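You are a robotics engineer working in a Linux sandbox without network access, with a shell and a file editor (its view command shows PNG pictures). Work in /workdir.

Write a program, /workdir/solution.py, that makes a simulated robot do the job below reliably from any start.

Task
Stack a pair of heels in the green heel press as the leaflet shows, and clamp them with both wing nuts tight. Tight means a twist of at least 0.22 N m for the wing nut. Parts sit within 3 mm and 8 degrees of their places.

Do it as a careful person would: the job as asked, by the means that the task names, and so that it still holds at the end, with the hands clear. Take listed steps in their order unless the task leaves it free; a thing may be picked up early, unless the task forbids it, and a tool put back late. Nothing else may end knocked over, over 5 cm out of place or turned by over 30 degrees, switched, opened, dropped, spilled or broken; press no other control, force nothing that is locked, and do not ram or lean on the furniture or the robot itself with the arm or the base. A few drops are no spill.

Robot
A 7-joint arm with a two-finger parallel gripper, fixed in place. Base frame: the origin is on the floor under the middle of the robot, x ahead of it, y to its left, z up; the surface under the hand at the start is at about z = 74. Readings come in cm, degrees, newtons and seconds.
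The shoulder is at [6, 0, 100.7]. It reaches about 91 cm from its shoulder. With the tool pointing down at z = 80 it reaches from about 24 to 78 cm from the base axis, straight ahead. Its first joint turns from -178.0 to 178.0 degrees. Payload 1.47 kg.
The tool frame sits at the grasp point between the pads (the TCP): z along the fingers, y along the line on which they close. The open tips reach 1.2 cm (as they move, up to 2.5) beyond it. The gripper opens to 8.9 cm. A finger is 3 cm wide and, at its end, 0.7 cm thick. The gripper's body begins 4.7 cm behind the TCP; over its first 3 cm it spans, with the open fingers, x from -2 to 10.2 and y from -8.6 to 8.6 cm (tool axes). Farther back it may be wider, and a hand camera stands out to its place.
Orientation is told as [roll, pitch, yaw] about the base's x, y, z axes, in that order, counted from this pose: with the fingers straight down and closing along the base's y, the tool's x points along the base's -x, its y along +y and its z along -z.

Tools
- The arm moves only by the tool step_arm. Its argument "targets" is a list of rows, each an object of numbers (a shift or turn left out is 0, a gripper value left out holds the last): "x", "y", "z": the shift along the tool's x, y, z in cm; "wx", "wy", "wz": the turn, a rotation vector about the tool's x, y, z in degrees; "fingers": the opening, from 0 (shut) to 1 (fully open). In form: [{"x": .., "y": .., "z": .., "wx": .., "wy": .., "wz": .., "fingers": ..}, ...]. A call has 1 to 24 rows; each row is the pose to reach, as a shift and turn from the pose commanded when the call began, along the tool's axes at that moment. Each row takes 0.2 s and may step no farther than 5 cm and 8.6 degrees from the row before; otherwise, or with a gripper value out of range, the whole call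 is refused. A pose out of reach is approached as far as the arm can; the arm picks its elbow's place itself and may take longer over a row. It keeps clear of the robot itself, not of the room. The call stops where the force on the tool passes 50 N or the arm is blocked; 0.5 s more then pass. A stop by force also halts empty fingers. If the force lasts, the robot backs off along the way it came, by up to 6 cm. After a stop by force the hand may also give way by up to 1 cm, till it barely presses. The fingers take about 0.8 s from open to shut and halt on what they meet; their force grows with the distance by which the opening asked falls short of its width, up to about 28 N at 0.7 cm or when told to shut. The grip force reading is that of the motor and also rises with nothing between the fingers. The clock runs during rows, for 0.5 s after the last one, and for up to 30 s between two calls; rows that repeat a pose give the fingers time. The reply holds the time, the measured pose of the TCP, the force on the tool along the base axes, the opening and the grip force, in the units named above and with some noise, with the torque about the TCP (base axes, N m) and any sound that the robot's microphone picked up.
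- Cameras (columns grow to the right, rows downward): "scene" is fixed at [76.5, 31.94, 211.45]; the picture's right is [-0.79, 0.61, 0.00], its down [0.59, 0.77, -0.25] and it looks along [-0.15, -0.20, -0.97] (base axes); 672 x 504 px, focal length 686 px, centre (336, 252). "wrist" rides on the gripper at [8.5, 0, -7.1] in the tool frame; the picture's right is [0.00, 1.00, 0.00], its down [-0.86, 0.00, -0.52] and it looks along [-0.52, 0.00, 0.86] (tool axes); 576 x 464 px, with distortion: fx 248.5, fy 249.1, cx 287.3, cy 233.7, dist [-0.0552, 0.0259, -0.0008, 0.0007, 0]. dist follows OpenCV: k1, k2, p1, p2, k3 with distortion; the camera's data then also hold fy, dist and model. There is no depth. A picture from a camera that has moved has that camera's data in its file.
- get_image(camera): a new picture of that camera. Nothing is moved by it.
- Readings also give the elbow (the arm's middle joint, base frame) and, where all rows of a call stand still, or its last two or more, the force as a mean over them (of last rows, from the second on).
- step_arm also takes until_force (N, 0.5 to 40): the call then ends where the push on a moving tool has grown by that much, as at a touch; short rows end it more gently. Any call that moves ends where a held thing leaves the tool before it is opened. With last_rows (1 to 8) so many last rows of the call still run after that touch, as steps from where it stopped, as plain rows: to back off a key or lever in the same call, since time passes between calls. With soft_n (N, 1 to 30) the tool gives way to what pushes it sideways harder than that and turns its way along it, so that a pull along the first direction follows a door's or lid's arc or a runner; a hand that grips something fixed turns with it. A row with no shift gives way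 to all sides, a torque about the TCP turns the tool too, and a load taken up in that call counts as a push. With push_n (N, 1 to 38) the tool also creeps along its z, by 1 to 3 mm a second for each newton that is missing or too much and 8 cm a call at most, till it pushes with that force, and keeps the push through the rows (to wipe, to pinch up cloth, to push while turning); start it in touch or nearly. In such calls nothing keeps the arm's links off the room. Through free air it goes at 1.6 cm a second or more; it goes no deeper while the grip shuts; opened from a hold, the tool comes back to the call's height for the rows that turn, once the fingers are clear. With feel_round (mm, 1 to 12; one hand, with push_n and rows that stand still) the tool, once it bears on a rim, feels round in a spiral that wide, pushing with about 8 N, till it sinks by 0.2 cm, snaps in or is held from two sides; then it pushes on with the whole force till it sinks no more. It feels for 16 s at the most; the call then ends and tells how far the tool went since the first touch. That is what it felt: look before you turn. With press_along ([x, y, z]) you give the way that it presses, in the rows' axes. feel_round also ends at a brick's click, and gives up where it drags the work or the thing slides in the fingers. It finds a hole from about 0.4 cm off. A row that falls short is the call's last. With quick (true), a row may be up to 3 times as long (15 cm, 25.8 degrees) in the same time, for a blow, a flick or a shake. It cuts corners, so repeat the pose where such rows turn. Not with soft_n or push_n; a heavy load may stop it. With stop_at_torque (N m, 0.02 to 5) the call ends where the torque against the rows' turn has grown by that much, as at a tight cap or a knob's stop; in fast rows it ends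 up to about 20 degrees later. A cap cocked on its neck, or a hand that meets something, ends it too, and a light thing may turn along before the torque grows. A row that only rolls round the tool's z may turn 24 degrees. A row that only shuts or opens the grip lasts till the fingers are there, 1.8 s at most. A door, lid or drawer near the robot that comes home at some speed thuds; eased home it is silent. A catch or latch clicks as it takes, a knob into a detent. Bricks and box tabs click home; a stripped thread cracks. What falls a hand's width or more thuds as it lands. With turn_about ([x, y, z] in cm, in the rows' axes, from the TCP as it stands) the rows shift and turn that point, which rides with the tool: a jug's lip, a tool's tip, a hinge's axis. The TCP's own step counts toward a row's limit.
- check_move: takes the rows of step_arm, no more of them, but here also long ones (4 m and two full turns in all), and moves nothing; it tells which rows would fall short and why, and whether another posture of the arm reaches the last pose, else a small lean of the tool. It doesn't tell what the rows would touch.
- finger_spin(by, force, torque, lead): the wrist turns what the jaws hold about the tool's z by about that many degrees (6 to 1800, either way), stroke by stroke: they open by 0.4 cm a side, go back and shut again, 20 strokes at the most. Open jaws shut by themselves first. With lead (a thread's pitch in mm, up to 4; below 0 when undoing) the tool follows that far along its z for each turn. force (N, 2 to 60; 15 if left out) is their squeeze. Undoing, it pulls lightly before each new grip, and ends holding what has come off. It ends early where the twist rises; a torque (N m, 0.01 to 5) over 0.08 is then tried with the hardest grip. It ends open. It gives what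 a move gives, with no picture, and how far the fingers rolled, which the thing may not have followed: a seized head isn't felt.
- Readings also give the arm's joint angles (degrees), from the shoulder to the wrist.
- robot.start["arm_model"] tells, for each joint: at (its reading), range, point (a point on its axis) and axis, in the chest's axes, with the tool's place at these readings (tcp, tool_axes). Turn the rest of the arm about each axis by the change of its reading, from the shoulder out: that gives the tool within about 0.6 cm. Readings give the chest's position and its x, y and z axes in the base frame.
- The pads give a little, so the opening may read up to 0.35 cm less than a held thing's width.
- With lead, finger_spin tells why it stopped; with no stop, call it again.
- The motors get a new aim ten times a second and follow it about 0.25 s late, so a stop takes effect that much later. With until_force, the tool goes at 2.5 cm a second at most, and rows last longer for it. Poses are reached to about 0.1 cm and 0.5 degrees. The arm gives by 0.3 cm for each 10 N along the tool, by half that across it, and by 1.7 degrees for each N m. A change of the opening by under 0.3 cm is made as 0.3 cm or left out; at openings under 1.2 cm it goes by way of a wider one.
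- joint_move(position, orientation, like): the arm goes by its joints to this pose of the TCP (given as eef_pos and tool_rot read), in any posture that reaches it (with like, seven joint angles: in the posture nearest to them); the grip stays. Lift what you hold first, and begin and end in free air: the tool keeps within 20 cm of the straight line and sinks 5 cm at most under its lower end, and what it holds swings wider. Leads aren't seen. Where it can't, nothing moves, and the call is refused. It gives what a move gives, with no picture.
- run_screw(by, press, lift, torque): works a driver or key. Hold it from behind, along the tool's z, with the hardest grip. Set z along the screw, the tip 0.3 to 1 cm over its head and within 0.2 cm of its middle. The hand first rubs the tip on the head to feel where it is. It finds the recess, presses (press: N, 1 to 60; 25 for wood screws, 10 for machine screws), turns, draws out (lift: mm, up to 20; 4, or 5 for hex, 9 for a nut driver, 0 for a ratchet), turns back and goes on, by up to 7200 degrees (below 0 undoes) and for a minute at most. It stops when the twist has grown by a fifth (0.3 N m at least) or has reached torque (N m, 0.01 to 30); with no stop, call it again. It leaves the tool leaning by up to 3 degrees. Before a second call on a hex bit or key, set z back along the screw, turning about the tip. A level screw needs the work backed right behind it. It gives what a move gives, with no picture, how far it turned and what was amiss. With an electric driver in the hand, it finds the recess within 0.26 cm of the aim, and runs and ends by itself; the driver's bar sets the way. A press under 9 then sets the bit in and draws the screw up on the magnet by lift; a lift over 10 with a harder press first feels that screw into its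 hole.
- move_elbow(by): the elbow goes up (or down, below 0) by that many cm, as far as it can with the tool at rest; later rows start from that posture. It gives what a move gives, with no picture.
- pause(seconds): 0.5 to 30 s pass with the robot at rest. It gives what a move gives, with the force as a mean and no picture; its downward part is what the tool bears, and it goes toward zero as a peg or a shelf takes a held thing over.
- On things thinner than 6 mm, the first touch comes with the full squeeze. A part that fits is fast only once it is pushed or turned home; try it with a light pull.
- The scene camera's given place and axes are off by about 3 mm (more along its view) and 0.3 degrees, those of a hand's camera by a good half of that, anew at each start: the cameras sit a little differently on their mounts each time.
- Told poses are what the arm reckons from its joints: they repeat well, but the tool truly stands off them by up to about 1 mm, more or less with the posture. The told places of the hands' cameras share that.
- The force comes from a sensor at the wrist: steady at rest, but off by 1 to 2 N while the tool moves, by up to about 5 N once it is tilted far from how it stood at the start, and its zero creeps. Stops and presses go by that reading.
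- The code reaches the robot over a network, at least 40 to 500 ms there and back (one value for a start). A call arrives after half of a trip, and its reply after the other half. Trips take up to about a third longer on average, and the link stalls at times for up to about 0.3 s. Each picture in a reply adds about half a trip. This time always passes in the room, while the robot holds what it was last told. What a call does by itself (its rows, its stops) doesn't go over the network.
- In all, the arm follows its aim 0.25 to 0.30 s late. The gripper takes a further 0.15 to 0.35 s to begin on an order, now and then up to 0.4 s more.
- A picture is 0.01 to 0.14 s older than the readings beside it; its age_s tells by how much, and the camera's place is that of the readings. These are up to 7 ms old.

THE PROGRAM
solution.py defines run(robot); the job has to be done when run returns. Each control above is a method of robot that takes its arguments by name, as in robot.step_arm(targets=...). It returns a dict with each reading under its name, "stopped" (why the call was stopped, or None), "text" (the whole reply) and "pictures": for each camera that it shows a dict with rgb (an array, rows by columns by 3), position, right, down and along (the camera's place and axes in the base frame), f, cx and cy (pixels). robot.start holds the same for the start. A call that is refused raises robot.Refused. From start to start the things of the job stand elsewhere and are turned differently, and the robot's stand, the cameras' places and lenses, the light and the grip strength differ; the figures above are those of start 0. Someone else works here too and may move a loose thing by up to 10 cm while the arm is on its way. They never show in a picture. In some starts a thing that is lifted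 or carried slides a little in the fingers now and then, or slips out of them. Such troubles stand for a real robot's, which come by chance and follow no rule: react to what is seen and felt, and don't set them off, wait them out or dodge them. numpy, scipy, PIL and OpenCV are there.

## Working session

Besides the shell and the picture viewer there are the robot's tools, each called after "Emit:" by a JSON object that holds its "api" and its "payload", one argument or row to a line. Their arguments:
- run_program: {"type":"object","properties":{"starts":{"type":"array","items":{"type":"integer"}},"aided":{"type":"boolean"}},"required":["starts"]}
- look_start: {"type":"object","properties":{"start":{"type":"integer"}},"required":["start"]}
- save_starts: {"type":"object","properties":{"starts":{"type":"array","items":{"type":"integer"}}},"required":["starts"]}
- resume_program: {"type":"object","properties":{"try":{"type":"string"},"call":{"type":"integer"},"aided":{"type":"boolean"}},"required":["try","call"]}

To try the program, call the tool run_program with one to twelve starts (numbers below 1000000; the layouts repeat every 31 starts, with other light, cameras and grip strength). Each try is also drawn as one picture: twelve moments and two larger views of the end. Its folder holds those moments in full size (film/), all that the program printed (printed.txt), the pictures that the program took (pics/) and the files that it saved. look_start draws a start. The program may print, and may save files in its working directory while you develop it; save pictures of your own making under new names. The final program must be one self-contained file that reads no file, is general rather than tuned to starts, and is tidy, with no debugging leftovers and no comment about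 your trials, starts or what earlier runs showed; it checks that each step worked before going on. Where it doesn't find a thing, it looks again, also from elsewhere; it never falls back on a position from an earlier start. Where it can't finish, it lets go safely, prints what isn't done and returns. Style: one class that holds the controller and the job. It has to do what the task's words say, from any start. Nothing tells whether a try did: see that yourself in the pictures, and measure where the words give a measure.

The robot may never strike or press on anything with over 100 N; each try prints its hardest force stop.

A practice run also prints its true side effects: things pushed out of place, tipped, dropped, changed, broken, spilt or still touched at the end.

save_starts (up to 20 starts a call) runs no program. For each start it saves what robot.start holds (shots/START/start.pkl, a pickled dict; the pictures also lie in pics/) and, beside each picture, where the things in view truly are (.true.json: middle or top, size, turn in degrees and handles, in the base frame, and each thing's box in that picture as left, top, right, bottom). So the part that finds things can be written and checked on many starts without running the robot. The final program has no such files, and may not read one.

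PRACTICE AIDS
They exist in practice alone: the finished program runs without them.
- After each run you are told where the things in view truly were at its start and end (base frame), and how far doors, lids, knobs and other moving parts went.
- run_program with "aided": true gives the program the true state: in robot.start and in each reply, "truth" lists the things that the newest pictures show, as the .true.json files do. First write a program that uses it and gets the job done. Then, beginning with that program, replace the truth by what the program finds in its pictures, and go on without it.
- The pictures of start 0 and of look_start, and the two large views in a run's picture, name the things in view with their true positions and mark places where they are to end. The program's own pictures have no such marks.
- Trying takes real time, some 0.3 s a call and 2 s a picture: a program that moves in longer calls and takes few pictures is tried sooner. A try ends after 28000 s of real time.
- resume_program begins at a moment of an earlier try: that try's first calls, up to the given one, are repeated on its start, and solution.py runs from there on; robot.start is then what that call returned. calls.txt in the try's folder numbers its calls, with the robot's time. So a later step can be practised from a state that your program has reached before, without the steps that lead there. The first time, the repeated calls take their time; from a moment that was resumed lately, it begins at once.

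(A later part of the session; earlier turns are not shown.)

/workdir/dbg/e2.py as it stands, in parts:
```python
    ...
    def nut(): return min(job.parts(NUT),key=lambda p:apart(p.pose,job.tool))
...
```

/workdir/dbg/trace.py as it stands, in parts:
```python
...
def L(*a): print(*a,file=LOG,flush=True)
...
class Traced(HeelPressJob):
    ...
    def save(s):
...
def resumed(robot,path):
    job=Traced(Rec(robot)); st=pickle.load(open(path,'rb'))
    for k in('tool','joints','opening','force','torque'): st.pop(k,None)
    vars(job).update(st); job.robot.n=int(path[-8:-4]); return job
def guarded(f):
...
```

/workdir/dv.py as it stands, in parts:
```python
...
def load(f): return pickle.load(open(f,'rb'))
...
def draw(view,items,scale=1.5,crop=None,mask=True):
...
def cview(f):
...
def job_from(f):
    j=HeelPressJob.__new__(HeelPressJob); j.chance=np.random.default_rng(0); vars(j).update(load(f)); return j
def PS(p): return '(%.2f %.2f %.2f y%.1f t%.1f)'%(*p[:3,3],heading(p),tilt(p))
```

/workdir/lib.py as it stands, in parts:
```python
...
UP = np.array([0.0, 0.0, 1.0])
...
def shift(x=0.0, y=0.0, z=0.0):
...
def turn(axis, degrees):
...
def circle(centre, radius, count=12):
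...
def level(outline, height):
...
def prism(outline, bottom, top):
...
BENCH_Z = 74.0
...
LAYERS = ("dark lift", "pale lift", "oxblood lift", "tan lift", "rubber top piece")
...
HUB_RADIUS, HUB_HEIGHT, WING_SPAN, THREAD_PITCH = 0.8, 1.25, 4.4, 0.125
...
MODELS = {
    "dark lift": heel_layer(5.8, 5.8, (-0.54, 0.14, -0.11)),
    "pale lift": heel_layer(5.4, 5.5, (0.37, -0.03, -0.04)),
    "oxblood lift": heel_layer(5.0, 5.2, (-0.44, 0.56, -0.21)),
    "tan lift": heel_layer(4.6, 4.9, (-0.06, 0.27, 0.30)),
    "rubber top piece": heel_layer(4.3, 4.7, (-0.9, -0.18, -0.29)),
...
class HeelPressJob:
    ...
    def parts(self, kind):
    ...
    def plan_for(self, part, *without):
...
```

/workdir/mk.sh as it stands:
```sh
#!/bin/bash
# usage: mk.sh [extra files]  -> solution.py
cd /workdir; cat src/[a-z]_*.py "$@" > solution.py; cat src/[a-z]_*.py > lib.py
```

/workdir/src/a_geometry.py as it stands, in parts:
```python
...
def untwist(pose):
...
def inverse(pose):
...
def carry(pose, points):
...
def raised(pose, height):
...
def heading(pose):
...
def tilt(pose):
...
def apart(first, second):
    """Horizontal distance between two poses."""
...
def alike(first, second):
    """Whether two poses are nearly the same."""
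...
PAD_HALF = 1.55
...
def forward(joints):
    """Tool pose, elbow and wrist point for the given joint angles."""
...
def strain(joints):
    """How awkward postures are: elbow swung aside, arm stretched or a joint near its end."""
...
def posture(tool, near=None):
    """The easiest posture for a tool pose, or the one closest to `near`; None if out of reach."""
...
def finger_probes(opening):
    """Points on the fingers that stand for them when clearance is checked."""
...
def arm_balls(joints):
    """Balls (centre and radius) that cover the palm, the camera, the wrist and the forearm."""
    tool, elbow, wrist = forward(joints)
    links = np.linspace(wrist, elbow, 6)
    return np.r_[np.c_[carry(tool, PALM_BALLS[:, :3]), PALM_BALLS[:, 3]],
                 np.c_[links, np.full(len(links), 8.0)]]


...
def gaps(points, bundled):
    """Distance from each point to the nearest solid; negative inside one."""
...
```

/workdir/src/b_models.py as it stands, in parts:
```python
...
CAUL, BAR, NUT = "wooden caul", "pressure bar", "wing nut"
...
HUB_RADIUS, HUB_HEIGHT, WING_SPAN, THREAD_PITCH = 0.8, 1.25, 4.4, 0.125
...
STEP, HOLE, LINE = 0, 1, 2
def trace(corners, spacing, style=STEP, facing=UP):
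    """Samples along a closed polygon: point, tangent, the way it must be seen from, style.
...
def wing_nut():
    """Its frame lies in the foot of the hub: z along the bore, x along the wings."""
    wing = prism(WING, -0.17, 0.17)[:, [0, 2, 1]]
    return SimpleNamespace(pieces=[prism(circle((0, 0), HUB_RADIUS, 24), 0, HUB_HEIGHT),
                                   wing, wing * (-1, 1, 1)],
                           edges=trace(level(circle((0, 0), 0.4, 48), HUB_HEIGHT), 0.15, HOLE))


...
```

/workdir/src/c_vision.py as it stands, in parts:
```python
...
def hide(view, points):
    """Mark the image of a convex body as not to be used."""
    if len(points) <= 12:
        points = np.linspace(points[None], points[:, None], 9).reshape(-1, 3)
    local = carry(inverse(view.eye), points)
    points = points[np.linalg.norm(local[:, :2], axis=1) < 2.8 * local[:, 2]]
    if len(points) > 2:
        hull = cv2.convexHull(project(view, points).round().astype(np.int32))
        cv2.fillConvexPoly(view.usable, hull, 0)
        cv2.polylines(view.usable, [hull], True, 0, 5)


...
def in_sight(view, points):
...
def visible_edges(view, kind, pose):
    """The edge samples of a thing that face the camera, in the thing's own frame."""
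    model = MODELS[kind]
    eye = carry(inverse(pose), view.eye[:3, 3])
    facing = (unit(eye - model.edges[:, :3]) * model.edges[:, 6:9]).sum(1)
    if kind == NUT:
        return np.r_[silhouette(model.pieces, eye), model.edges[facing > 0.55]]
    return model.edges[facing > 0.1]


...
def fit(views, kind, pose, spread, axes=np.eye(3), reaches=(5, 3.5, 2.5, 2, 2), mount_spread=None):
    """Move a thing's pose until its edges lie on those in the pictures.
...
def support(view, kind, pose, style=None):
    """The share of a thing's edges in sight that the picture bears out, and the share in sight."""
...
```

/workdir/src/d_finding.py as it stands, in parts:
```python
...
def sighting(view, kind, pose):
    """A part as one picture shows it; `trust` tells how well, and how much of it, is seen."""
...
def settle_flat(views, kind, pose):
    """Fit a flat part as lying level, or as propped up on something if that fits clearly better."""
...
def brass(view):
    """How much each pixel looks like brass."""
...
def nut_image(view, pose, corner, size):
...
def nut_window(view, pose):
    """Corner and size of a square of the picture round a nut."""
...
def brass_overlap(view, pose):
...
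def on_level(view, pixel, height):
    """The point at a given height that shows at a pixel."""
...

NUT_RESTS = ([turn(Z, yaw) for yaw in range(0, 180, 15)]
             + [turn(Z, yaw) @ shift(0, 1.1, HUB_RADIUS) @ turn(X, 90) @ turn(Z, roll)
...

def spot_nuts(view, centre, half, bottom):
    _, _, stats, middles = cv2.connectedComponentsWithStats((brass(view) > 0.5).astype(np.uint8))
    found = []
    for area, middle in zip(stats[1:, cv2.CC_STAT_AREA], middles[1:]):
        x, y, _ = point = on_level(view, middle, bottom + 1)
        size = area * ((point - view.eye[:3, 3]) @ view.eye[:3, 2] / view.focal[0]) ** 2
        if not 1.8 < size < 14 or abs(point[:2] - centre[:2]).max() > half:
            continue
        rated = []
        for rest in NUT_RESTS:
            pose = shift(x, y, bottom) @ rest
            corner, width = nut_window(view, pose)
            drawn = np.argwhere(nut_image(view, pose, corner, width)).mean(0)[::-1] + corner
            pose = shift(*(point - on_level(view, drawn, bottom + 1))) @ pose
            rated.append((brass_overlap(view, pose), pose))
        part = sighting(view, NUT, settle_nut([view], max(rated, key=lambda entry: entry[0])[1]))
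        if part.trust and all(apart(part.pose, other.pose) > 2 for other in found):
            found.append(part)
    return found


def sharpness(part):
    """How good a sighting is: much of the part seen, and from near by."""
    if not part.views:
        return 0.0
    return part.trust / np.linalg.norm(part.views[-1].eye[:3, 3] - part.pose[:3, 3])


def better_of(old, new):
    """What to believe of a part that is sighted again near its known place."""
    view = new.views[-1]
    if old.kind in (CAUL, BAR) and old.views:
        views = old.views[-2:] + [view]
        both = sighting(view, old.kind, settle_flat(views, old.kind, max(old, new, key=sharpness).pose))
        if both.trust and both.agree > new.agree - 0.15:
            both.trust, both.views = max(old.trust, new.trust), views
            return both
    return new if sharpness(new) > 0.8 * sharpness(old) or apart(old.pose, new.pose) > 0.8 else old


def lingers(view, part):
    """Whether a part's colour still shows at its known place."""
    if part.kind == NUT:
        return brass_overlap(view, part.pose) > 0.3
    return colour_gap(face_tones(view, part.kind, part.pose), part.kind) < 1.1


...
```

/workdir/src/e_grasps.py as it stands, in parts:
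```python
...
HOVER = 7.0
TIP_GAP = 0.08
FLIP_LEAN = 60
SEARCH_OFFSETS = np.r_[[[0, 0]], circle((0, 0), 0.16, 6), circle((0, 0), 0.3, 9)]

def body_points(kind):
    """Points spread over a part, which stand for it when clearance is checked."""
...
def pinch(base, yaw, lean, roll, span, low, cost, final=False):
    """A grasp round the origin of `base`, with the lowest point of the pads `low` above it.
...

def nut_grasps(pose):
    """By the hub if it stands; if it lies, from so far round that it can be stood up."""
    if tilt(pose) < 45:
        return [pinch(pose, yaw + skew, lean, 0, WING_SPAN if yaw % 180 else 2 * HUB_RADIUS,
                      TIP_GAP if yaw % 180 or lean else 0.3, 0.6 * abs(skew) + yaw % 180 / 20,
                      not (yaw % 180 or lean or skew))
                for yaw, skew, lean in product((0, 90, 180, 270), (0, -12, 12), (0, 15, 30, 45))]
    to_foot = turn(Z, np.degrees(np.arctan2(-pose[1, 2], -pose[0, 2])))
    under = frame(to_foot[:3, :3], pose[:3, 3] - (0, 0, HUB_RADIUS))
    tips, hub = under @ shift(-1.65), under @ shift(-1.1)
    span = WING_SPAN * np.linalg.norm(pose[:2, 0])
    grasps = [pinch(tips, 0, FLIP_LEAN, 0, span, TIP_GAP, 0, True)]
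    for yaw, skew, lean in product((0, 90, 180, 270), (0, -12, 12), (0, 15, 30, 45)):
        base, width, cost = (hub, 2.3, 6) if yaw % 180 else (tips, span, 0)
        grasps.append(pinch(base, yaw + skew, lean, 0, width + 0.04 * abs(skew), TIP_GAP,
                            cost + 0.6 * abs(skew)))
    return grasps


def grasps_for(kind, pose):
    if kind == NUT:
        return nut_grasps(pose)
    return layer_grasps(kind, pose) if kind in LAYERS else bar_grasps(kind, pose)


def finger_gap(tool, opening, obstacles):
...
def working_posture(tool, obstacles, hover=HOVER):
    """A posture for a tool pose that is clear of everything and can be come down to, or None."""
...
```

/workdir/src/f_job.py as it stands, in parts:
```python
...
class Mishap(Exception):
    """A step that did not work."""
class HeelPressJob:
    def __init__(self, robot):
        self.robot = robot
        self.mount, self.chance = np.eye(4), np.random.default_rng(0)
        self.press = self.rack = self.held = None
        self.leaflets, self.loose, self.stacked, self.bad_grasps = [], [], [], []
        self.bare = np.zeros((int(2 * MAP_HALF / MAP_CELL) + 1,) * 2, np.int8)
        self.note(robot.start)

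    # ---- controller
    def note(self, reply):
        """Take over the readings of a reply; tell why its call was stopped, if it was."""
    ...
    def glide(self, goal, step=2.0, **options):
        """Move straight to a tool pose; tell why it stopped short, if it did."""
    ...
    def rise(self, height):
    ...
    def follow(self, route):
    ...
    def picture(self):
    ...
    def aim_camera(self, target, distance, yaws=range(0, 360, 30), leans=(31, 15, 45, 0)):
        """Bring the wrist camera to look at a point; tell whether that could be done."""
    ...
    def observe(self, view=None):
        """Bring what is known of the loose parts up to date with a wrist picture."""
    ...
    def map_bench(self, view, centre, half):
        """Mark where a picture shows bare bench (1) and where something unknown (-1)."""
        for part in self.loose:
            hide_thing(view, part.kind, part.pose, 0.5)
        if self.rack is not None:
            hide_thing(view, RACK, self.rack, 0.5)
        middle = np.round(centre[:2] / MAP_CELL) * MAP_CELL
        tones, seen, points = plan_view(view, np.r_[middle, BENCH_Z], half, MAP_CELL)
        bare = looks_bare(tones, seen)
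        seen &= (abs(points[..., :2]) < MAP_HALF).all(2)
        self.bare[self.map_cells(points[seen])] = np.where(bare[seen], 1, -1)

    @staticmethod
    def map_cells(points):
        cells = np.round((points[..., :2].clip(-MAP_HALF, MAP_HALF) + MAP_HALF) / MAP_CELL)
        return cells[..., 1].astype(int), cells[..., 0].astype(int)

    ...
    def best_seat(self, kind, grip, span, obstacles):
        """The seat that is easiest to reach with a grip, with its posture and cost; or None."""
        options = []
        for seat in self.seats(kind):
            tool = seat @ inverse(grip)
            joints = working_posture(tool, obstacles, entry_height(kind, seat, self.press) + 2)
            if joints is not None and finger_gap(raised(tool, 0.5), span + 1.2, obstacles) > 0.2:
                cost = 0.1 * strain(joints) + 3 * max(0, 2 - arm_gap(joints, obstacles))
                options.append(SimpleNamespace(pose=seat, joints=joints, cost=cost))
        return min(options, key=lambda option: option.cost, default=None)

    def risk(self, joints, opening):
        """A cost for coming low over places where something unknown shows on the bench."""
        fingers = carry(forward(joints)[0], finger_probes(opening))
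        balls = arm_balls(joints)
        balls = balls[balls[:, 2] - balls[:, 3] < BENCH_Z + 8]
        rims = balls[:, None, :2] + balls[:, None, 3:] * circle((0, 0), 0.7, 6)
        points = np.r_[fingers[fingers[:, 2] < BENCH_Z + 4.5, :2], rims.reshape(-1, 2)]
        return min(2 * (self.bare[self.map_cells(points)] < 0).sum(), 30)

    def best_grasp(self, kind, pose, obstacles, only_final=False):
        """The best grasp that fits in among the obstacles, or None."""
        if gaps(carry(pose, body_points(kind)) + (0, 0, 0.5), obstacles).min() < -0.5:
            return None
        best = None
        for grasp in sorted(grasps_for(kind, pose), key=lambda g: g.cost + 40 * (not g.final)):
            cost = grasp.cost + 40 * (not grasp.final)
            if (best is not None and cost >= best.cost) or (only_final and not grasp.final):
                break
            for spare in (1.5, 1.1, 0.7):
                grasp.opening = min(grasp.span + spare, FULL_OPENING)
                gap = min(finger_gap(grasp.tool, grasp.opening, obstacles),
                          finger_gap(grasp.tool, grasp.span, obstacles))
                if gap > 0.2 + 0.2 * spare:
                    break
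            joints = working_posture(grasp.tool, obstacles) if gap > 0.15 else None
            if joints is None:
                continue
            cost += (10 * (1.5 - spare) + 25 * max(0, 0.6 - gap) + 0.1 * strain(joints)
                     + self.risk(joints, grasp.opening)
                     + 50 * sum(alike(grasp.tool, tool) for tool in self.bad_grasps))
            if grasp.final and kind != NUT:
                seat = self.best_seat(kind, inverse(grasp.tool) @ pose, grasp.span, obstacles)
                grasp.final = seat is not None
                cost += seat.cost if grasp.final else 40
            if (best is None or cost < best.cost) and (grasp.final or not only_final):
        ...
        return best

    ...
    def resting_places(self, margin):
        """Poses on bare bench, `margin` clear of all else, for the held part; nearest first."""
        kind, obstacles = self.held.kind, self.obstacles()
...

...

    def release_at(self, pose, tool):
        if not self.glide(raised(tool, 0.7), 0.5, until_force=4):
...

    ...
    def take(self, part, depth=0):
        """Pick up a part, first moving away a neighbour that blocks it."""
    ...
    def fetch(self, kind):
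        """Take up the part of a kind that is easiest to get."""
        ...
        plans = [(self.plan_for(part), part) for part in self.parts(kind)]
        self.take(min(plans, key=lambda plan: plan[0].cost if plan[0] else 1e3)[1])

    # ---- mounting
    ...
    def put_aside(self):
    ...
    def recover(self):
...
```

View /workdir/v/a.png

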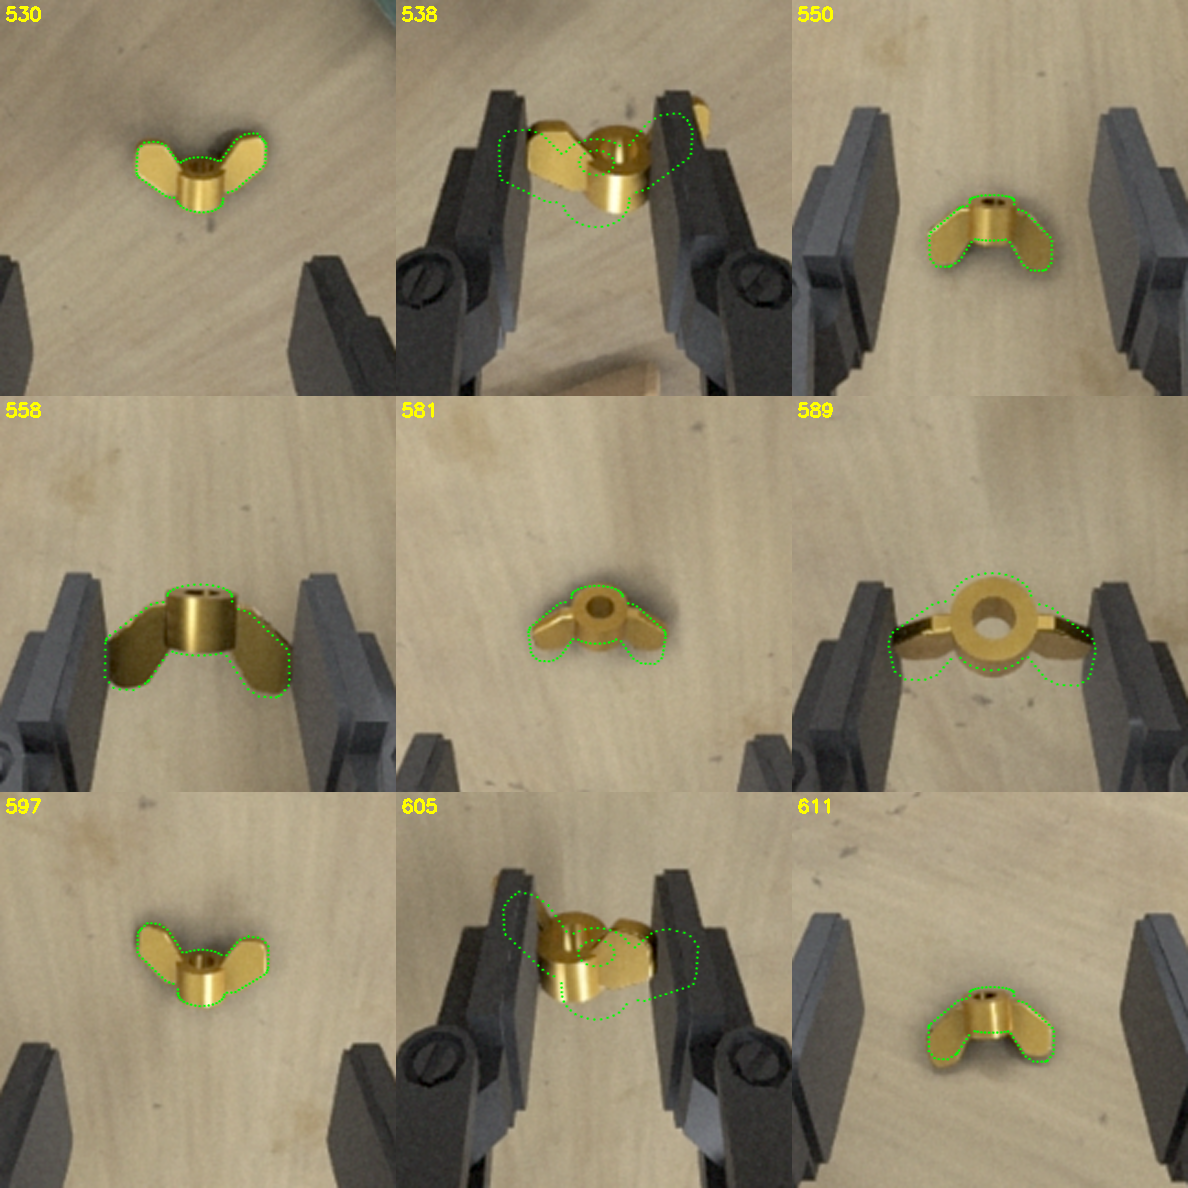

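```bash
cd /workdir
python3 - <<'EOF'
s=open('/workdir/src/b_models.py').read()
s=s.replace('''    return SimpleNamespace(pieces=[prism(circle((0, 0), HUB_RADIUS, 24), 0, HUB_HEIGHT),
                                   wing, wing * (-1, 1, 1)],
                           edges=trace(level(circle((0, 0), 0.4, 48), HUB_HEIGHT), 0.15, HOLE))
''','''    hub, bore = circle((0, 0), HUB_RADIUS, 24), circle((0, 0), 0.4, 48)
    rims = [trace(level(bore, HUB_HEIGHT), 0.15, HOLE), trace(level(bore, 0), 0.15, HOLE, -UP),
            trace(level(hub, 0), 0.25, facing=-UP)]
    return SimpleNamespace(pieces=[prism(hub, 0, HUB_HEIGHT), wing, wing * (-1, 1, 1)],
                           edges=np.concatenate(rims))
''')
open('/workdir/src/b_models.py','w').write(s)
s=open('/workdir/src/c_vision.py').read()
s=s.replace("model.edges[facing > 0.55]]","model.edges[facing > 0.4]]")
open('/workdir/src/c_vision.py','w').write(s)
s=open('/workdir/src/d_finding.py').read()
a=s.index('NUT_RESTS = '); b=s.index('def spot_nuts')
s=s[:a]+'''ON_ITS_SIDE = shift(0, 1.1, HUB_RADIUS) @ turn(X, 90)
WINGS_DOWN = shift(0, -0.15, 0) @ turn(X, 121) @ shift(0, HUB_RADIUS, -HUB_HEIGHT)
NUT_RESTS = [np.eye(4), ON_ITS_SIDE, WINGS_DOWN, ON_ITS_SIDE @ turn(Z, 18),
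             ON_ITS_SIDE @ turn(Z, -18)]


def settle_nut(views, middle, yaw):
    """The way of resting, and the pose, that fit best for a nut seen near a place."""
    poses = [fit(views, NUT, shift(*middle) @ turn(Z, yaw) @ rest, (0.4, 0.4, 0.05, 0, 0, 10))
             for rest in NUT_RESTS]
    return max(poses, key=lambda pose: sum(support(view, NUT, pose)[0] for view in views))


'''+s[b:]
open('/workdir/src/d_finding.py','w').write(s)
EOF
./mk.sh dbg/trace.py; cat > t10.py <<'EOF'
from dv import *
import re
files=sorted(glob.glob('runs/013_start9/c*.pkl'))+sorted(glob.glob('runs/012_start9/c*.pkl'))
for f in files:
    v,P=cview(f)
    if P['held']: continue
    for t in P['truth']:
        if t['name']!=NUT: continue
        c=np.array(t['centre']); d=np.linalg.norm(c-v.eye[:3,3])
        if d>30 or not in_sight(v,c[None])[0]: continue
        out=[]
        for rest in NUT_RESTS:
            best=(0,0)
            for yaw in (t['yaw'],t['yaw']+180):
                p=shift(c[0]+.1,c[1],BENCH_Z+.03)@turn(Z,yaw)@rest
                p=fit([v],NUT,p,(.4,.4,.05,0,0,10)); best=max(best,(support(v,NUT,p)[0],brass_overlap(v,p)))
            out.append('%.2f/%.2f'%best)
        print(f[5:8],f[-8:-4],'d%.0f'%d,t['tilt'],*out)
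EOF
python3 t10.py
```

```text
013 0530 d18 90 0.29/0.45 0.57/0.88 0.35/0.64 0.77/0.90 0.49/0.69
013 0545 d20 120 0.35/0.44 0.68/0.82 0.78/0.85 0.71/0.85 0.80/0.84
013 0550 d20 120 0.34/0.44 0.61/0.84 0.42/0.65 0.71/0.84 0.73/0.84
013 0564 d20 120 0.34/0.44 0.68/0.81 0.44/0.72 0.66/0.82 0.70/0.83
013 0566 d20 120 0.38/0.44 0.64/0.83 0.43/0.64 0.67/0.84 0.74/0.83
013 0576 d20 120 0.31/0.42 0.65/0.84 0.51/0.67 0.48/0.76 0.71/0.84
013 0581 d18 120 0.41/0.68 0.36/0.72 0.36/0.56 0.36/0.70 0.39/0.71
013 0595 d16 90 0.35/0.61 0.43/0.83 0.33/0.53 0.38/0.58 0.65/0.91
013 0597 d18 90 0.28/0.43 0.58/0.83 0.40/0.66 0.51/0.72 0.79/0.88
013 0609 d22 120 0.49/0.56 0.51/0.72 0.44/0.72 0.49/0.69 0.54/0.68
013 0611 d20 120 0.35/0.45 0.67/0.82 0.50/0.70 0.74/0.83 0.73/0.83
013 0625 d24 120 0.34/0.44 0.47/0.80 0.31/0.45 0.50/0.80 0.50/0.81
013 0627 d20 120 0.30/0.51 0.44/0.76 0.60/0.92 0.49/0.79 0.42/0.78
013 0640 d20 90 0.33/0.49 0.71/0.80 0.45/0.53 0.64/0.76 0.88/0.83
013 0643 d20 90 0.36/0.39 0.83/0.88 0.37/0.55 0.64/0.88 0.86/0.88
013 0653 d19 90 0.34/0.39 0.61/0.77 0.35/0.63 0.61/0.76 0.84/0.89
012 0508 d20 90 0.37/0.38 0.81/0.90 0.69/0.88 0.81/0.92 0.83/0.92
012 0510 d18 90 0.26/0.44 0.84/0.88 0.32/0.38 0.61/0.76 0.59/0.76
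012 0512 d18 90 0.32/0.71 0.74/0.92 0.43/0.62 0.65/0.88 0.61/0.85
012 0514 d19 90 0.32/0.44 0.89/0.86 0.46/0.53 0.64/0.89 0.64/0.85
012 0528 d19 90 0.30/0.44 0.59/0.83 0.38/0.50 0.66/0.87 0.39/0.80
012 0530 d18 90 0.33/0.60 0.56/0.85 0.36/0.66 0.73/0.89 0.50/0.77
```

```bash
cd /workdir && sed -i 's/WINGS_DOWN = shift(0, -0.15, 0)/WINGS_DOWN = shift(0, 0.33, 0)/' src/d_finding.py && ./mk.sh dbg/trace.py && python3 t10.py | grep " 120 " ; cat > t11.py <<'EOF'
from dv import *
ims=[]
for n in (550,564,581,611):
    v,P=cview(f'runs/013_start9/c{n:04d}.pkl')
    t=min([t for t in P['truth'] if t['name']==NUT],key=lambda t:np.linalg.norm(t['centre']-v.eye[:3,3])); c=np.array(t['centre']); print({k:t[k] for k in t if k!='box'})
    row=[draw(v,[],5,(c,38),False)]
    for rest in NUT_RESTS[1:3]:
        ps=[fit([v],NUT,shift(c[0]+.1,c[1],BENCH_Z+.03)@turn(Z,yaw)@rest,(.4,.4,.05,0,0,10)) for yaw in (t['yaw'],t['yaw']+180)]
        row.append(draw(v,[(NUT,max(ps,key=lambda p:support(v,NUT,p)[0]))],5,(c,38),False))
    ims.append(np.hstack(row)[60:-60])
cv2.imwrite('v/a.png',np.vstack(ims))
EOF
python3 t11.py
```

```text
013 0545 d20 120 0.35/0.44 0.68/0.82 0.78/0.85 0.71/0.85 0.80/0.84
013 0550 d20 120 0.34/0.44 0.61/0.84 0.83/0.85 0.71/0.84 0.73/0.84
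013 0564 d20 120 0.34/0.44 0.68/0.81 0.84/0.84 0.66/0.82 0.70/0.83
013 0566 d20 120 0.38/0.44 0.64/0.83 0.85/0.87 0.67/0.84 0.74/0.83
013 0576 d20 120 0.31/0.42 0.65/0.84 0.78/0.88 0.48/0.76 0.71/0.84
013 0581 d18 120 0.41/0.68 0.36/0.72 0.69/0.87 0.36/0.70 0.39/0.71
013 0609 d22 120 0.49/0.56 0.51/0.72 0.68/0.86 0.49/0.69 0.54/0.68
013 0611 d20 120 0.35/0.45 0.67/0.82 0.85/0.84 0.74/0.83 0.73/0.83
013 0625 d24 120 0.34/0.44 0.47/0.80 0.65/0.89 0.50/0.80 0.50/0.81
013 0627 d20 120 0.30/0.51 0.44/0.76 0.61/0.92 0.49/0.79 0.42/0.78
{'name': 'wing nut', 'centre': [49.7, 17.0, 74.8], 'size': [4.4, 1.7, 2.3], 'yaw': -94.0, 'tilt': 120, 'foot_top_z': [73.4, 76.1]}
{'name': 'wing nut', 'centre': [49.9, 17.1, 74.8], 'size': [4.4, 1.7, 2.3], 'yaw': -93.0, 'tilt': 120, 'foot_top_z': [73.4, 76.1]}
{'name': 'wing nut', 'centre': [51.0, 18.7, 74.8], 'size': [4.4, 1.7, 2.3], 'yaw': -101.0, 'tilt': 120, 'foot_top_z': [73.4, 76.1]}
{'name': 'wing nut', 'centre': [51.6, 16.0, 74.8], 'size': [4.4, 1.7, 2.3], 'yaw': -151.0, 'tilt': 120, 'foot_top_z': [73.4, 76.1]}
```

View /workdir/v/a.png

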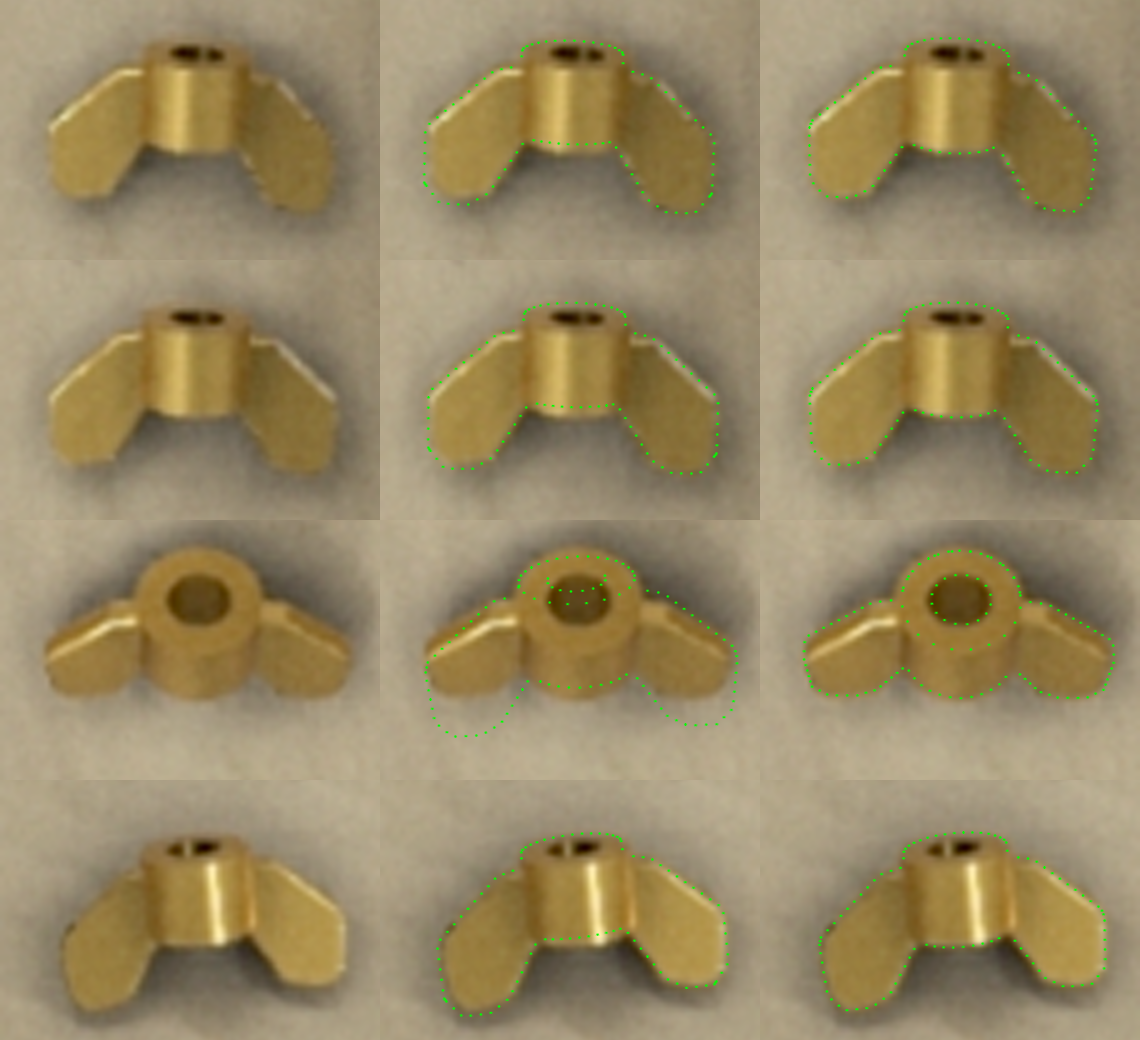

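```bash
cd /workdir && python3 - <<'EOF'
def sub(path,*pairs):
    s=open(path).read()
    for a,b in pairs:
        if isinstance(a,tuple):
            i=s.index(a[0]); j=s.index(a[1],i) if a[1] else len(s); s=s[:i]+b+s[j:]
        else:
            assert s.count(a)==1,(path,a,s.count(a)); s=s.replace(a,b)
    open(path,'w').write(s)
open('ed.py','w').write('''def sub(path,*pairs):
    path='/workdir/src/'+path if '/' not in path else path
    s=open(path).read()
    for a,b in pairs:
        if isinstance(a,tuple):
            i=s.index(a[0]); j=s.index(a[1],i) if a[1] else len(s); s=s[:i]+b+s[j:]
        else:
            assert s.count(a)==1,(path,a,s.count(a)); s=s.replace(a,b)
    open(path,'w').write(s)
''')
sub('src/a_geometry.py',('np.c_[links, np.full(len(links), 8.0)]]','np.c_[links, (6, 7, 8, 8, 8, 8)]]'))
sub('src/c_vision.py',('''    if len(points) <= 12:
        points = np.linspace(points[None], points[:, None], 9).reshape(-1, 3)
''','''    few = points[::len(points) // 13 + 1]
    points = np.r_[points, np.linspace(few[None], few[:, None], 9).reshape(-1, 3)]
'''))
sub('src/d_finding.py',
(('ON_ITS_SIDE = ','def sharpness'),'''UPRIGHT = np.eye(4)
ON_ITS_SIDE = shift(0, 1.15, HUB_RADIUS) @ turn(X, 90)
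WINGS_DOWN = shift(0, 0.33, 0) @ turn(X, 121) @ shift(0, HUB_RADIUS, -HUB_HEIGHT)
NUT_RESTS = (UPRIGHT, ON_ITS_SIDE, WINGS_DOWN, ON_ITS_SIDE @ turn(Z, 18),
             ON_ITS_SIDE @ turn(Z, -18))


def under_nut(pose):
    """The level frame under a nut's middle, from which its rests are counted."""
    x, y, _ = carry(pose, (0, 0, 1.15))
    bottom = min(carry(pose, piece)[:, 2].min() for piece in MODELS[NUT].pieces)
    if tilt(pose) < 45:
        return shift(x, y, bottom) @ turn(Z, heading(pose))
    return shift(x, y, bottom) @ turn(Z, np.degrees(np.arctan2(pose[0, 2], -pose[1, 2])))


def settle_nut(views, unders):
    """The pose that fits best among all the ways in which a nut may rest on some frames."""
    poses = [fit(views, NUT, under @ rest, (0.4, 0.4, 0.05, 0, 0, 10))
             for under, rest in product(unders, NUT_RESTS)]
    return max(poses, key=lambda pose: sum(support(view, NUT, pose)[0] for view in views))


def spot_nuts(view, centre, half, bottom):
    _, _, stats, middles = cv2.connectedComponentsWithStats((brass(view) > 0.5).astype(np.uint8))
    found = []
    for area, middle in zip(stats[1:, cv2.CC_STAT_AREA], middles[1:]):
        x, y, _ = point = on_level(view, middle, bottom + 1)
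        size = area * ((point - view.eye[:3, 3]) @ view.eye[:3, 2] / view.focal[0]) ** 2
        if not 1.8 < size < 14 or abs(point[:2] - centre[:2]).max() > half:
            continue
        unders = []
        for rest in NUT_RESTS[:3]:
            poses = []
            for yaw in range(0, 360, 15):
                pose = shift(x, y, bottom) @ turn(Z, yaw) @ rest
                corner, width = nut_window(view, pose)
                drawn = np.argwhere(nut_image(view, pose, corner, width)).mean(0)[::-1] + corner
                poses.append(shift(*(point - on_level(view, drawn, bottom + 1))) @ pose)
            unders.append(max(poses, key=lambda pose: brass_overlap(view, pose)) @ inverse(rest))
        part = sighting(view, NUT, settle_nut([view], unders))
        if part.trust and all(apart(part.pose, other.pose) > 2 for other in found):
            found.append(part)
    return found


'''),
(('def better_of','def lingers'),'''def better_of(old, new):
    """What to believe of a part that is sighted again near its known place."""
    view, sharper = new.views[-1], max(old, new, key=sharpness)
    if old.kind not in LAYERS and old.views:
        views = old.views[-2:] + [view]
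        if old.kind == NUT:
            pose = settle_nut(views, [under_nut(old.pose), under_nut(new.pose)])
        else:
            pose = settle_flat(views, old.kind, sharper.pose)
        both = sighting(view, old.kind, pose)
        if both.trust and both.agree > new.agree - 0.15:
            both.trust, both.views = max(old.trust, new.trust), views
            return both
    return new if sharpness(new) > 0.8 * sharpness(old) or apart(old.pose, new.pose) > 0.8 else old


'''))
sub('src/e_grasps.py',
('FLIP_LEAN = 60\n','OUT_LEAN, BACK_LEAN, SELF_RIGHTING = 63, 32, 28\n'),
(('def nut_grasps','def grasps_for'),'''def is_rolled(pose):
    """Whether a nut lies with one wing up and the other on the bench."""
    return abs(pose[2, 0]) > 0.15


def nut_grasps(pose):
    """By the hub if it stands; if it lies, by the wing tips, so that it can be stood up."""
    if tilt(pose) < 45:
        return [pinch(pose, yaw + skew, lean, 0, WING_SPAN if yaw % 180 else 2 * HUB_RADIUS,
                      TIP_GAP if yaw % 180 or lean else 0.3, 0.6 * abs(skew) + yaw % 180 / 20,
                      not (yaw % 180 or lean or skew))
                for yaw, skew, lean in product((0, 90, 180, 270), (0, -12, 12), (0, 15, 30, 45))]
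    under = under_nut(pose)
    grasps = [pinch(under, yaw + skew, lean, 0, 2.3 + 0.04 * abs(skew), TIP_GAP,
                    15 + 0.6 * abs(skew))
              for yaw, skew, lean in product((0, 180), (0, -12, 12), (0, 15, 30, 45))]
    if not is_rolled(pose):
        ways = [(90, lean, 0.45) for lean in (OUT_LEAN, 55, 45, 32, 15, 0)]
        ways += [(-90, -10, -0.2), (-90, 0, -0.15)] + [(-90, lean, 0.45) for lean in (15, 30, 45)]
        for yaw, lean, back in ways:
            left = max(tilt(pose) - (lean + BACK_LEAN if yaw > 0 else OUT_LEAN - lean), 0)
            grasps.append(pinch(under @ shift(y=-back), yaw, lean, 0, WING_SPAN, TIP_GAP,
                                0.8 * min(left, 30) - 0.25 * abs(lean), left < SELF_RIGHTING))
    return grasps


def ways_to_rest(kind):
    """How a part may be set down on a place: its pose when let go, its pose at rest, a cost."""
    ways = [(UPRIGHT, UPRIGHT, 0)]
    if kind == NUT:
        for side, rock in product((-1, 1), (8, 16, 22, SELF_RIGHTING)):
            rim = shift(y=-side * HUB_RADIUS)
            ways.append((rim @ turn(X, side * rock) @ inverse(rim), UPRIGHT, 3 * rock))
        ways += [(rest @ turn(Z, half), rest, 500)
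                 for rest, half in product((ON_ITS_SIDE, WINGS_DOWN), (0, 180))]
    return [(turn(Z, yaw) @ release, turn(Z, yaw) @ rest, cost)
            for yaw in range(0, 360, 15) for release, rest, cost in ways]


'''))
sub('src/f_job.py',
(('    def risk(self','    def best_grasp'),'''    def risk(self, joints, opening):
        """A cost for coming low over places where something unknown shows on the bench."""
        fingers = carry(forward(joints)[0], finger_probes(opening))
        balls = arm_balls(joints)
        balls = balls[balls[:, 2] - balls[:, 3] < BENCH_Z + 8]
        rims = balls[:, None, :2] + balls[:, None, 3:] * circle((0, 0), 0.7, 6)
        points = np.r_[fingers[fingers[:, 2] < BENCH_Z + 4.5, :2], rims.reshape(-1, 2)]
        return min(2 * self.clutter[self.map_cells(points)].sum(), 30)

'''),
('''        self.bare[self.map_cells(points[seen])] = np.where(bare[seen], 1, -1)
''','''        self.bare[self.map_cells(points[seen])] = np.where(bare[seen], 1, -1)
        bench = cv2.morphologyEx((self.bare > 0).astype(np.uint8), cv2.MORPH_OPEN, np.ones((7, 7)))
        if bench.any():
            cv2.fillConvexPoly(bench, cv2.convexHull(cv2.findNonZero(bench)), 1)
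        self.clutter = (cv2.erode(bench, np.ones((3, 3))) > 0) & (self.bare < 0)
'''),
('''        self.note(robot.start)
''','''        self.clutter = self.bare < 0
        self.note(robot.start)
'''),
('''        best = None
        for grasp in sorted(grasps_for(kind, pose), key''','''        best, grasps = None, grasps_for(kind, pose)
        for grasp in grasps:
            if apart(grasp.tool, self.tool) < 2.5 and alike(raised(grasp.tool, HOVER), self.tool):
                grasp.cost -= 10
        for grasp in sorted(grasps, key'''),
(('        options = []\n        for rest in NUT_RESTS','    def release_at'),'''        options = []
        for release, rest, cost in ways_to_rest(kind):
            tool = release @ inverse(self.held.grip)
            drop = max(0, 0.05 - carry(tool, finger_probes(self.opening))[:, 2].min())
            if tool[2, 2] > -0.4 or drop > 0.7:
                continue
            points = places[:, None] + carry(rest, body_points(kind)[::3]) * (1, 1, 0)
            costs = (effort + cost + 60 * drop
                     + 0.05 * np.linalg.norm(untwist(inverse(self.tool) @ tool)[3:]))
            options += [(costs[i], places[i], raised(tool, drop), rest)
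                        for i in np.nonzero(room[self.map_cells(points)].min(1) > 0.7)[0]]
        for _, place, tool, rest in sorted(options, key=lambda option: option[0]):
            footprint = level((place + carry(rest, body_points(kind)))[:, :2], BENCH_Z - 3)
            if gaps(footprint, obstacles).min() > margin:
                yield shift(*place) @ tool, shift(*place) @ rest

    def set_down(self):
        """Lay the held part where it is out of the way and can be taken up properly."""
        kind, obstacles = self.held.kind, self.obstacles()
        for margin, choosy in ((4.0, True), (1.2, True), (1.0, False)):
            for tool, pose in islice(self.resting_places(margin), 6000):
                if finger_gap(tool, self.opening + 1.6, obstacles) < 0.6:
                    continue
                joints = working_posture(tool, obstacles, 4)
                if joints is None or self.risk(joints, self.opening) > 6:
                    continue
                if choosy:
                    again = strain(joints) < 70 and self.best_grasp(kind, pose, obstacles, True)
                    if not again or again.cost > 32:
                        continue
                route = self.route(posture(raised(tool, 4), joints))
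                if route is not None:
                    self.follow(route)
                    return self.release_at(pose, tool)
        raise Mishap(f"there is no free place for the {kind}")

'''),
('''        """Poses on bare bench, `margin` clear of all else, for the held part; nearest first."""''',
'''        """Tool poses that lay the held part `margin` clear of all else, each with its rest."""'''),
('''        self.take(min(plans, key=lambda plan: plan[0].cost if plan[0] else 1e3)[1])
''','''        part = min(plans, key=lambda plan: plan[0].cost if plan[0] else 1e3)[1]
        if kind == NUT:
            self.inspect_nut(part)
            if is_rolled(part.pose) and self.press_wings(part):
                self.inspect_nut(part)
        self.take(part)

    def inspect_nut(self, nut):
        """Look at a nut along its bore, which shows how it lies."""
        yaws = heading(under_nut(nut.pose)) + np.array([90, -90, 60, -60, 120, -120])
        if self.aim_camera(carry(nut.pose, (0, 0, 1.15)), 18, yaws, (0, 12)):
            self.observe()
        if not any(nut is part for part in self.loose):
            raise Mishap("the wing nut is no longer where it was")

    def press_wings(self, nut):
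        """Tip both wings of a rolled nut onto the bench; tell whether there was room for it."""
        obstacles = self.obstacles((nut,))
        for yaw in (-90, 90):
            tool = pinch(under_nut(nut.pose) @ shift(y=-0.65 - PAD_HALF), yaw, 0, 0, 2.7, 0.3, 0).tool
            joints = working_posture(tool, obstacles)
            if joints is None or finger_gap(tool, 2.7, obstacles) < 0.3:
                continue
            route = self.route(posture(raised(tool, HOVER), joints))
            if route is not None:
                self.follow(route)
                self.glide(raised(tool, 2.5), opening=2.7)
                self.glide(tool, 0.12, until_force=4)
                self.rise(HOVER)
                nut.views, nut.trust = [], 0.1
                return True
        return False
'''))
sub('dbg/trace.py',("vars(job).update(st); job.robot","vars(job).update(st); job.clutter=st.get('clutter',job.bare<-1); job.robot"))
sub('/workdir/dv.py',("vars(j).update(load(f)); return j","vars(j).update(load(f)); j.clutter=getattr(j,'clutter',j.bare<-1); return j"))
EOF
sed -i 's#^sub(.dv.py#X#' ed.py; cat > dbg/e3.py <<'EOF'
def run(robot):
    job=resumed(robot,'/workdir/runs/012_start9/state0528.pkl')
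    def go():
        for i in range(5):
          try:
            job.fetch(NUT)
            g=job.held.grip
            if g[2,2]<-.98 and abs(g[0,0])>.9: break
            job.put_aside()
          except Mishap: job.recover()
        job.picture(); job.save(); L('saved',job.robot.n)
    guarded(go)
EOF
./mk.sh dbg/trace.py dbg/e3.py; python3 -c "import lib"
```

```text
(no output)
```

Emit:
{"api": "resume_program", "payload": {
  "try": "012_start9",
  "call": 528,
  "aided": true
}}

```text
start 9: the program ran to its end; ended at 842 s after 17 calls; force stops 0; side effects: hp nut1 is still touched; picture: runs/014_start9/film.png
truly, at the start (base frame, cm): dark lift middle [69.3, 3.5, 74.4], turned -120.0 degrees; dark lift middle [29.3, -2.2, 74.4], turned 169.0 degrees; pale lift middle [37.3, 19.0, 74.4], turned 39.0 degrees; pale lift middle [67.9, 15.9, 74.4], turned -147.0 degrees; oxblood lift middle [33.8, -14.3, 74.4], turned -22.0 degrees; oxblood lift middle [84.6, -5.0, 74.4], turned -9.0 degrees; tan lift middle [41.4, 9.6, 74.4], turned -174.0 degrees; tan lift middle [31.6, 7.6, 74.4], turned -10.0 degrees; rubber top piece middle [72.7, -9.3, 74.4], turned 40.0 degrees; rubber top piece middle [53.9, 19.5, 74.4], turned -68.0 degrees; wooden caul middle [52.0, -11.2, 75.8], turned 180.0 degrees; pressure bar middle [52.0, -17.3, 75.6], turned 180.0 degrees; wing nut middle [76.0, -15.1, 74.8], turned -1.0 degrees; wing nut middle [25.8, -21.8, 74.8], turned -80.0 degrees; leaflet middle [52.0, -29.6, 87.3], turned 180.0 degrees; bar rest middle [52.0, -14.0, 74.6], turned 180.0 degrees
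truly, at the end (base frame, cm): dark lift middle [48.1, -2.0, 76.0], turned 180.0 degrees; dark lift middle [56.0, -1.9, 76.0], turned 180.0 degrees; pale lift middle [56.0, -1.8, 76.8], turned 180.0 degrees; pale lift middle [48.1, -1.9, 76.8], turned -180.0 degrees; oxblood lift middle [56.0, -1.7, 77.6], turned 180.0 degrees; oxblood lift middle [48.1, -1.7, 77.6], turned -180.0 degrees; tan lift middle [56.0, -1.5, 78.4], turned 180.0 degrees; tan lift middle [48.1, -1.5, 78.4], turned -180.0 degrees; rubber top piece middle [48.0, -1.4, 79.2], turned -179.0 degrees; rubber top piece middle [56.0, -1.5, 79.2], turned 180.0 degrees; wooden caul middle [52.1, -1.6, 80.2], turned -180.0 degrees; pressure bar middle [52.1, -1.5, 81.2], turned 180.0 degrees; wing nut middle [72.2, -4.7, 74.8], turned -46.0 degrees; wing nut middle [25.8, -21.7, 98.3], turned -80.0 degrees; leaflet middle [52.0, -29.6, 87.3], turned 180.0 degrees; bar rest middle [52.0, -14.0, 74.6], turned 180.0 degrees
ine 1211, in follow
    self.move_joints(joints)
    ~~~~~~~~~~~~~~~~^^^^^^^^
  File "solution.py", line 1138, in move_joints
    if self.command(self.robot.joint_move, position=goal[:3, 3].tolist(),
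       ~~~~~~~~~~~~^^^^^^^^^^^^^^^^^^^^^^^^^^^^^^^^^^^^^^^^^^^^^^^^^^^^^^
                    orientation=angles.tolist(), like=joints.tolist()):
                    ^^^^^^^^^^^^^^^^^^^^^^^^^^^^^^^^^^^^^^^^^^^^^^^^^^
  File "solution.py", line 1098, in command
    raise Mishap(f"a move was refused ({refusal})") from None
<run_path>.Mishap: a move was refused (it found no way there; nothing moved)
```

```bash
cd /workdir && grep -vE "#[0-9]+ (join|pict|step)" runs/014_start9/log.txt | cut -c1-200
```

```text
FETCH wing nut at call 528 cpu 0
  grasp wing nut (27.00 -21.62 74.80 y-79.3 t90.0) tool y11 lean 63 span 4.4 open 5.9 cost 1 final True err [ 0.07 -0.03  0.  ] yaw -79/-80.0 tilt 90/90
    grip wing nut [-0.22  0.07  3.49] up [-0.43  0.   -0.9 ] x [ 0.01  1.   -0.  ] shift 0.10 final True agree 0.91 err [ 0.13 -0.04 -0.18] yaw -79/-80.0 tilt 89/90
MISHAP a move was refused (it found no way there; nothing moved)
MISHAP a move was refused (it found no way there; nothing moved)
Traceback (most recent call last):
  File "solution.py", line 1784, in guarded
    try: f()
         ~^^
  File "solution.py", line 1795, in go
    except Mishap: job.recover()
                   ~~~~~~~~~~~^^
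  File "solution.py", line 1702, in recover
    self.put_aside()
    ~~~~~~~~~~~~~~^^
  File "solution.py", line 1677, in put_aside
    self.set_down()
    ~~~~~~~~~~~~~^^
  File "solution.py", line 1552, in set_down
    self.follow(route)
    ~~~~~~~~~~~^^^^^^^
  File "solution.py", line 1211, in follow
    self.move_joints(joints)
    ~~~~~~~~~~~~~~~~^^^^^^^^
  File "solution.py", line 1138, in move_joints
    if self.command(self.robot.joint_move, position=goal[:3, 3].tolist(),
       ~~~~~~~~~~~~^^^^^^^^^^^^^^^^^^^^^^^^^^^^^^^^^^^^^^^^^^^^^^^^^^^^^^
  File "solution.py", line 1098, in command
    raise Mishap(f"a move was refused ({refusal})") from None
<run_path>.Mishap: a move was refused (it found no way there; nothing moved)
```

```bash
cd /workdir && cut -c1-200 runs/014_start9/log.txt | head -24; cat > t8.py <<'EOF'
from dv import *
j=job_from('runs/012_start9/state0528.pkl')
for p in j.parts(NUT):
    g=j.plan_for(p); print(g.joints, PS(g.tool), forward(g.joints)[1:], strain(g.joints))
EOF
python3 t8.py
```

```text
FETCH wing nut at call 528 cpu 0
      #529 join   t814 [72.02, -5.36, 87.85] [-1.0, 14.4, 44.5] F[-0.8, -0.3, -0.5] T[0.01, -0.08, 0.04] w5.96 
      #530 join   t819 [43.55, 3.36, 105.63] [-43.8, 41.7, -148.4] F[-0.8, -0.1, -0.5] T[0.05, -0.13, -0.22] w5.92 
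      #531 join   t822 [24.01, -22.26, 113.59] [-0.2, 63.0, -170.6] F[-0.4, -0.5, -0.3] T[-0.04, -0.12, 0.03] w5.96 
      #532 join   t824 [24.08, -22.28, 83.5] [0.1, 63.1, -170.1] F[-0.5, -0.2, -0.6] T[-0.06, -0.18, -0.02] w5.92 
      #533 picture
  grasp wing nut (27.00 -21.62 74.80 y-79.3 t90.0) tool y11 lean 63 span 4.4 open 5.9 cost 1 final True err [ 0.07 -0.03  0.  ] yaw -79/-80.0 tilt 90/90
      #534 step (3, {'x': -3.09, 'y': -0.11, 'z': 1.51, 'wx': 0.78, 'wy': -0.1, 'wz': -0.35, 'fingers': 0.66})  t825 [23.96, -22.16, 80.13] [0.0, 63.0, -169.5] F[-0.4, -0.5, -0.3] T[-0.04, -0.14, 0.01
      #535 step (1, {'fingers': 0.66})  t826 [23.96, -22.15, 80.13] [-0.1, 63.0, -169.5] F[-0.8, -0.2, -0.5] T[-0.05, -0.2, -0.02] w5.92 
      #536 step (10, {'x': -2.89, 'y': 0.05, 'z': 1.53, 'wx': 0.05, 'wz': -0.08}) {'until_force': 4} t829 [24.0, -22.24, 76.86] [-0.1, 63.0, -169.5] F[-0.3, -0.1, -0.2] T[-0.07, -0.11, -0.02] w5.92 
      #537 step (10, {'x': -0.9, 'z': 0.46}) {'until_force': 4} t831 [23.98, -22.26, 76.27] [-0.2, 63.0, -169.6] F[-0.4, -0.3, 0.6] T[-0.05, -0.08, 0.0] w5.96 stopped in row 8: the force on the tool c
      #538 step (2, {'x': 0.2, 'y': -0.07, 'z': -0.05, 'wx': 0.04, 'wz': -0.12})  t832 [24.07, -22.13, 76.48] [-0.1, 63.0, -169.5] F[-0.4, -0.1, -0.3] T[-0.07, -0.13, -0.03] w5.96 
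      #539 step (1, {'fingers': 0.0})  t834 [24.06, -22.13, 76.48] [-0.1, 63.0, -169.6] F[-0.2, 0.1, -0.4] T[-0.08, -0.12, -0.05] w4.36 
      #540 step (5, {'x': 4.01, 'z': -2.04})  t836 [24.09, -22.11, 80.98] [-0.1, 63.0, -169.6] F[-0.3, 0.0, -0.4] T[-0.09, -0.09, -0.04] w4.36 
      #541 picture
    grip wing nut [-0.22  0.07  3.49] up [-0.43  0.   -0.9 ] x [ 0.01  1.   -0.  ] shift 0.10 final True agree 0.91 err [ 0.13 -0.04 -0.18] yaw -79/-80.0 tilt 89/90
   #542 joint_move REFUSED it found no way there; nothing moved
MISHAP a move was refused (it found no way there; nothing moved)
      #543 step (5, {'x': 4.46, 'z': -2.27})  t840 [24.03, -22.12, 85.95] [-0.1, 63.0, -169.5] F[-0.7, -0.3, -0.9] T[-0.06, -0.19, -0.01] w4.36 
      #544 join   t842 [24.05, -22.01, 99.86] [-0.7, 63.3, -170.0] F[-0.4, -0.2, -1.0] T[-0.06, -0.18, -0.02] w4.36 
   #545 joint_move REFUSED it found no way there; nothing moved
MISHAP a move was refused (it found no way there; nothing moved)
Traceback (most recent call last):
  File "solution.py", line 1784, in guarded
[-139.35   21.73   45.87  159.15   67.32   50.11 -168.  ] (24.03 -22.28 76.56 y9.7 t117.0) (array([ -2.35, -12.14, 126.56]), array([  5.41, -23.85,  94.38])) 110.35877291780348
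[-3.55 52.49 -0.72 72.4   0.7  55.11 42.  ] (72.40 -4.68 76.46 y-46.4 t180.0) (array([ 32.38,  -1.7 , 114.38]), array([ 64.82,  -4.1 , 101.14])) 0.9337667525188948
```

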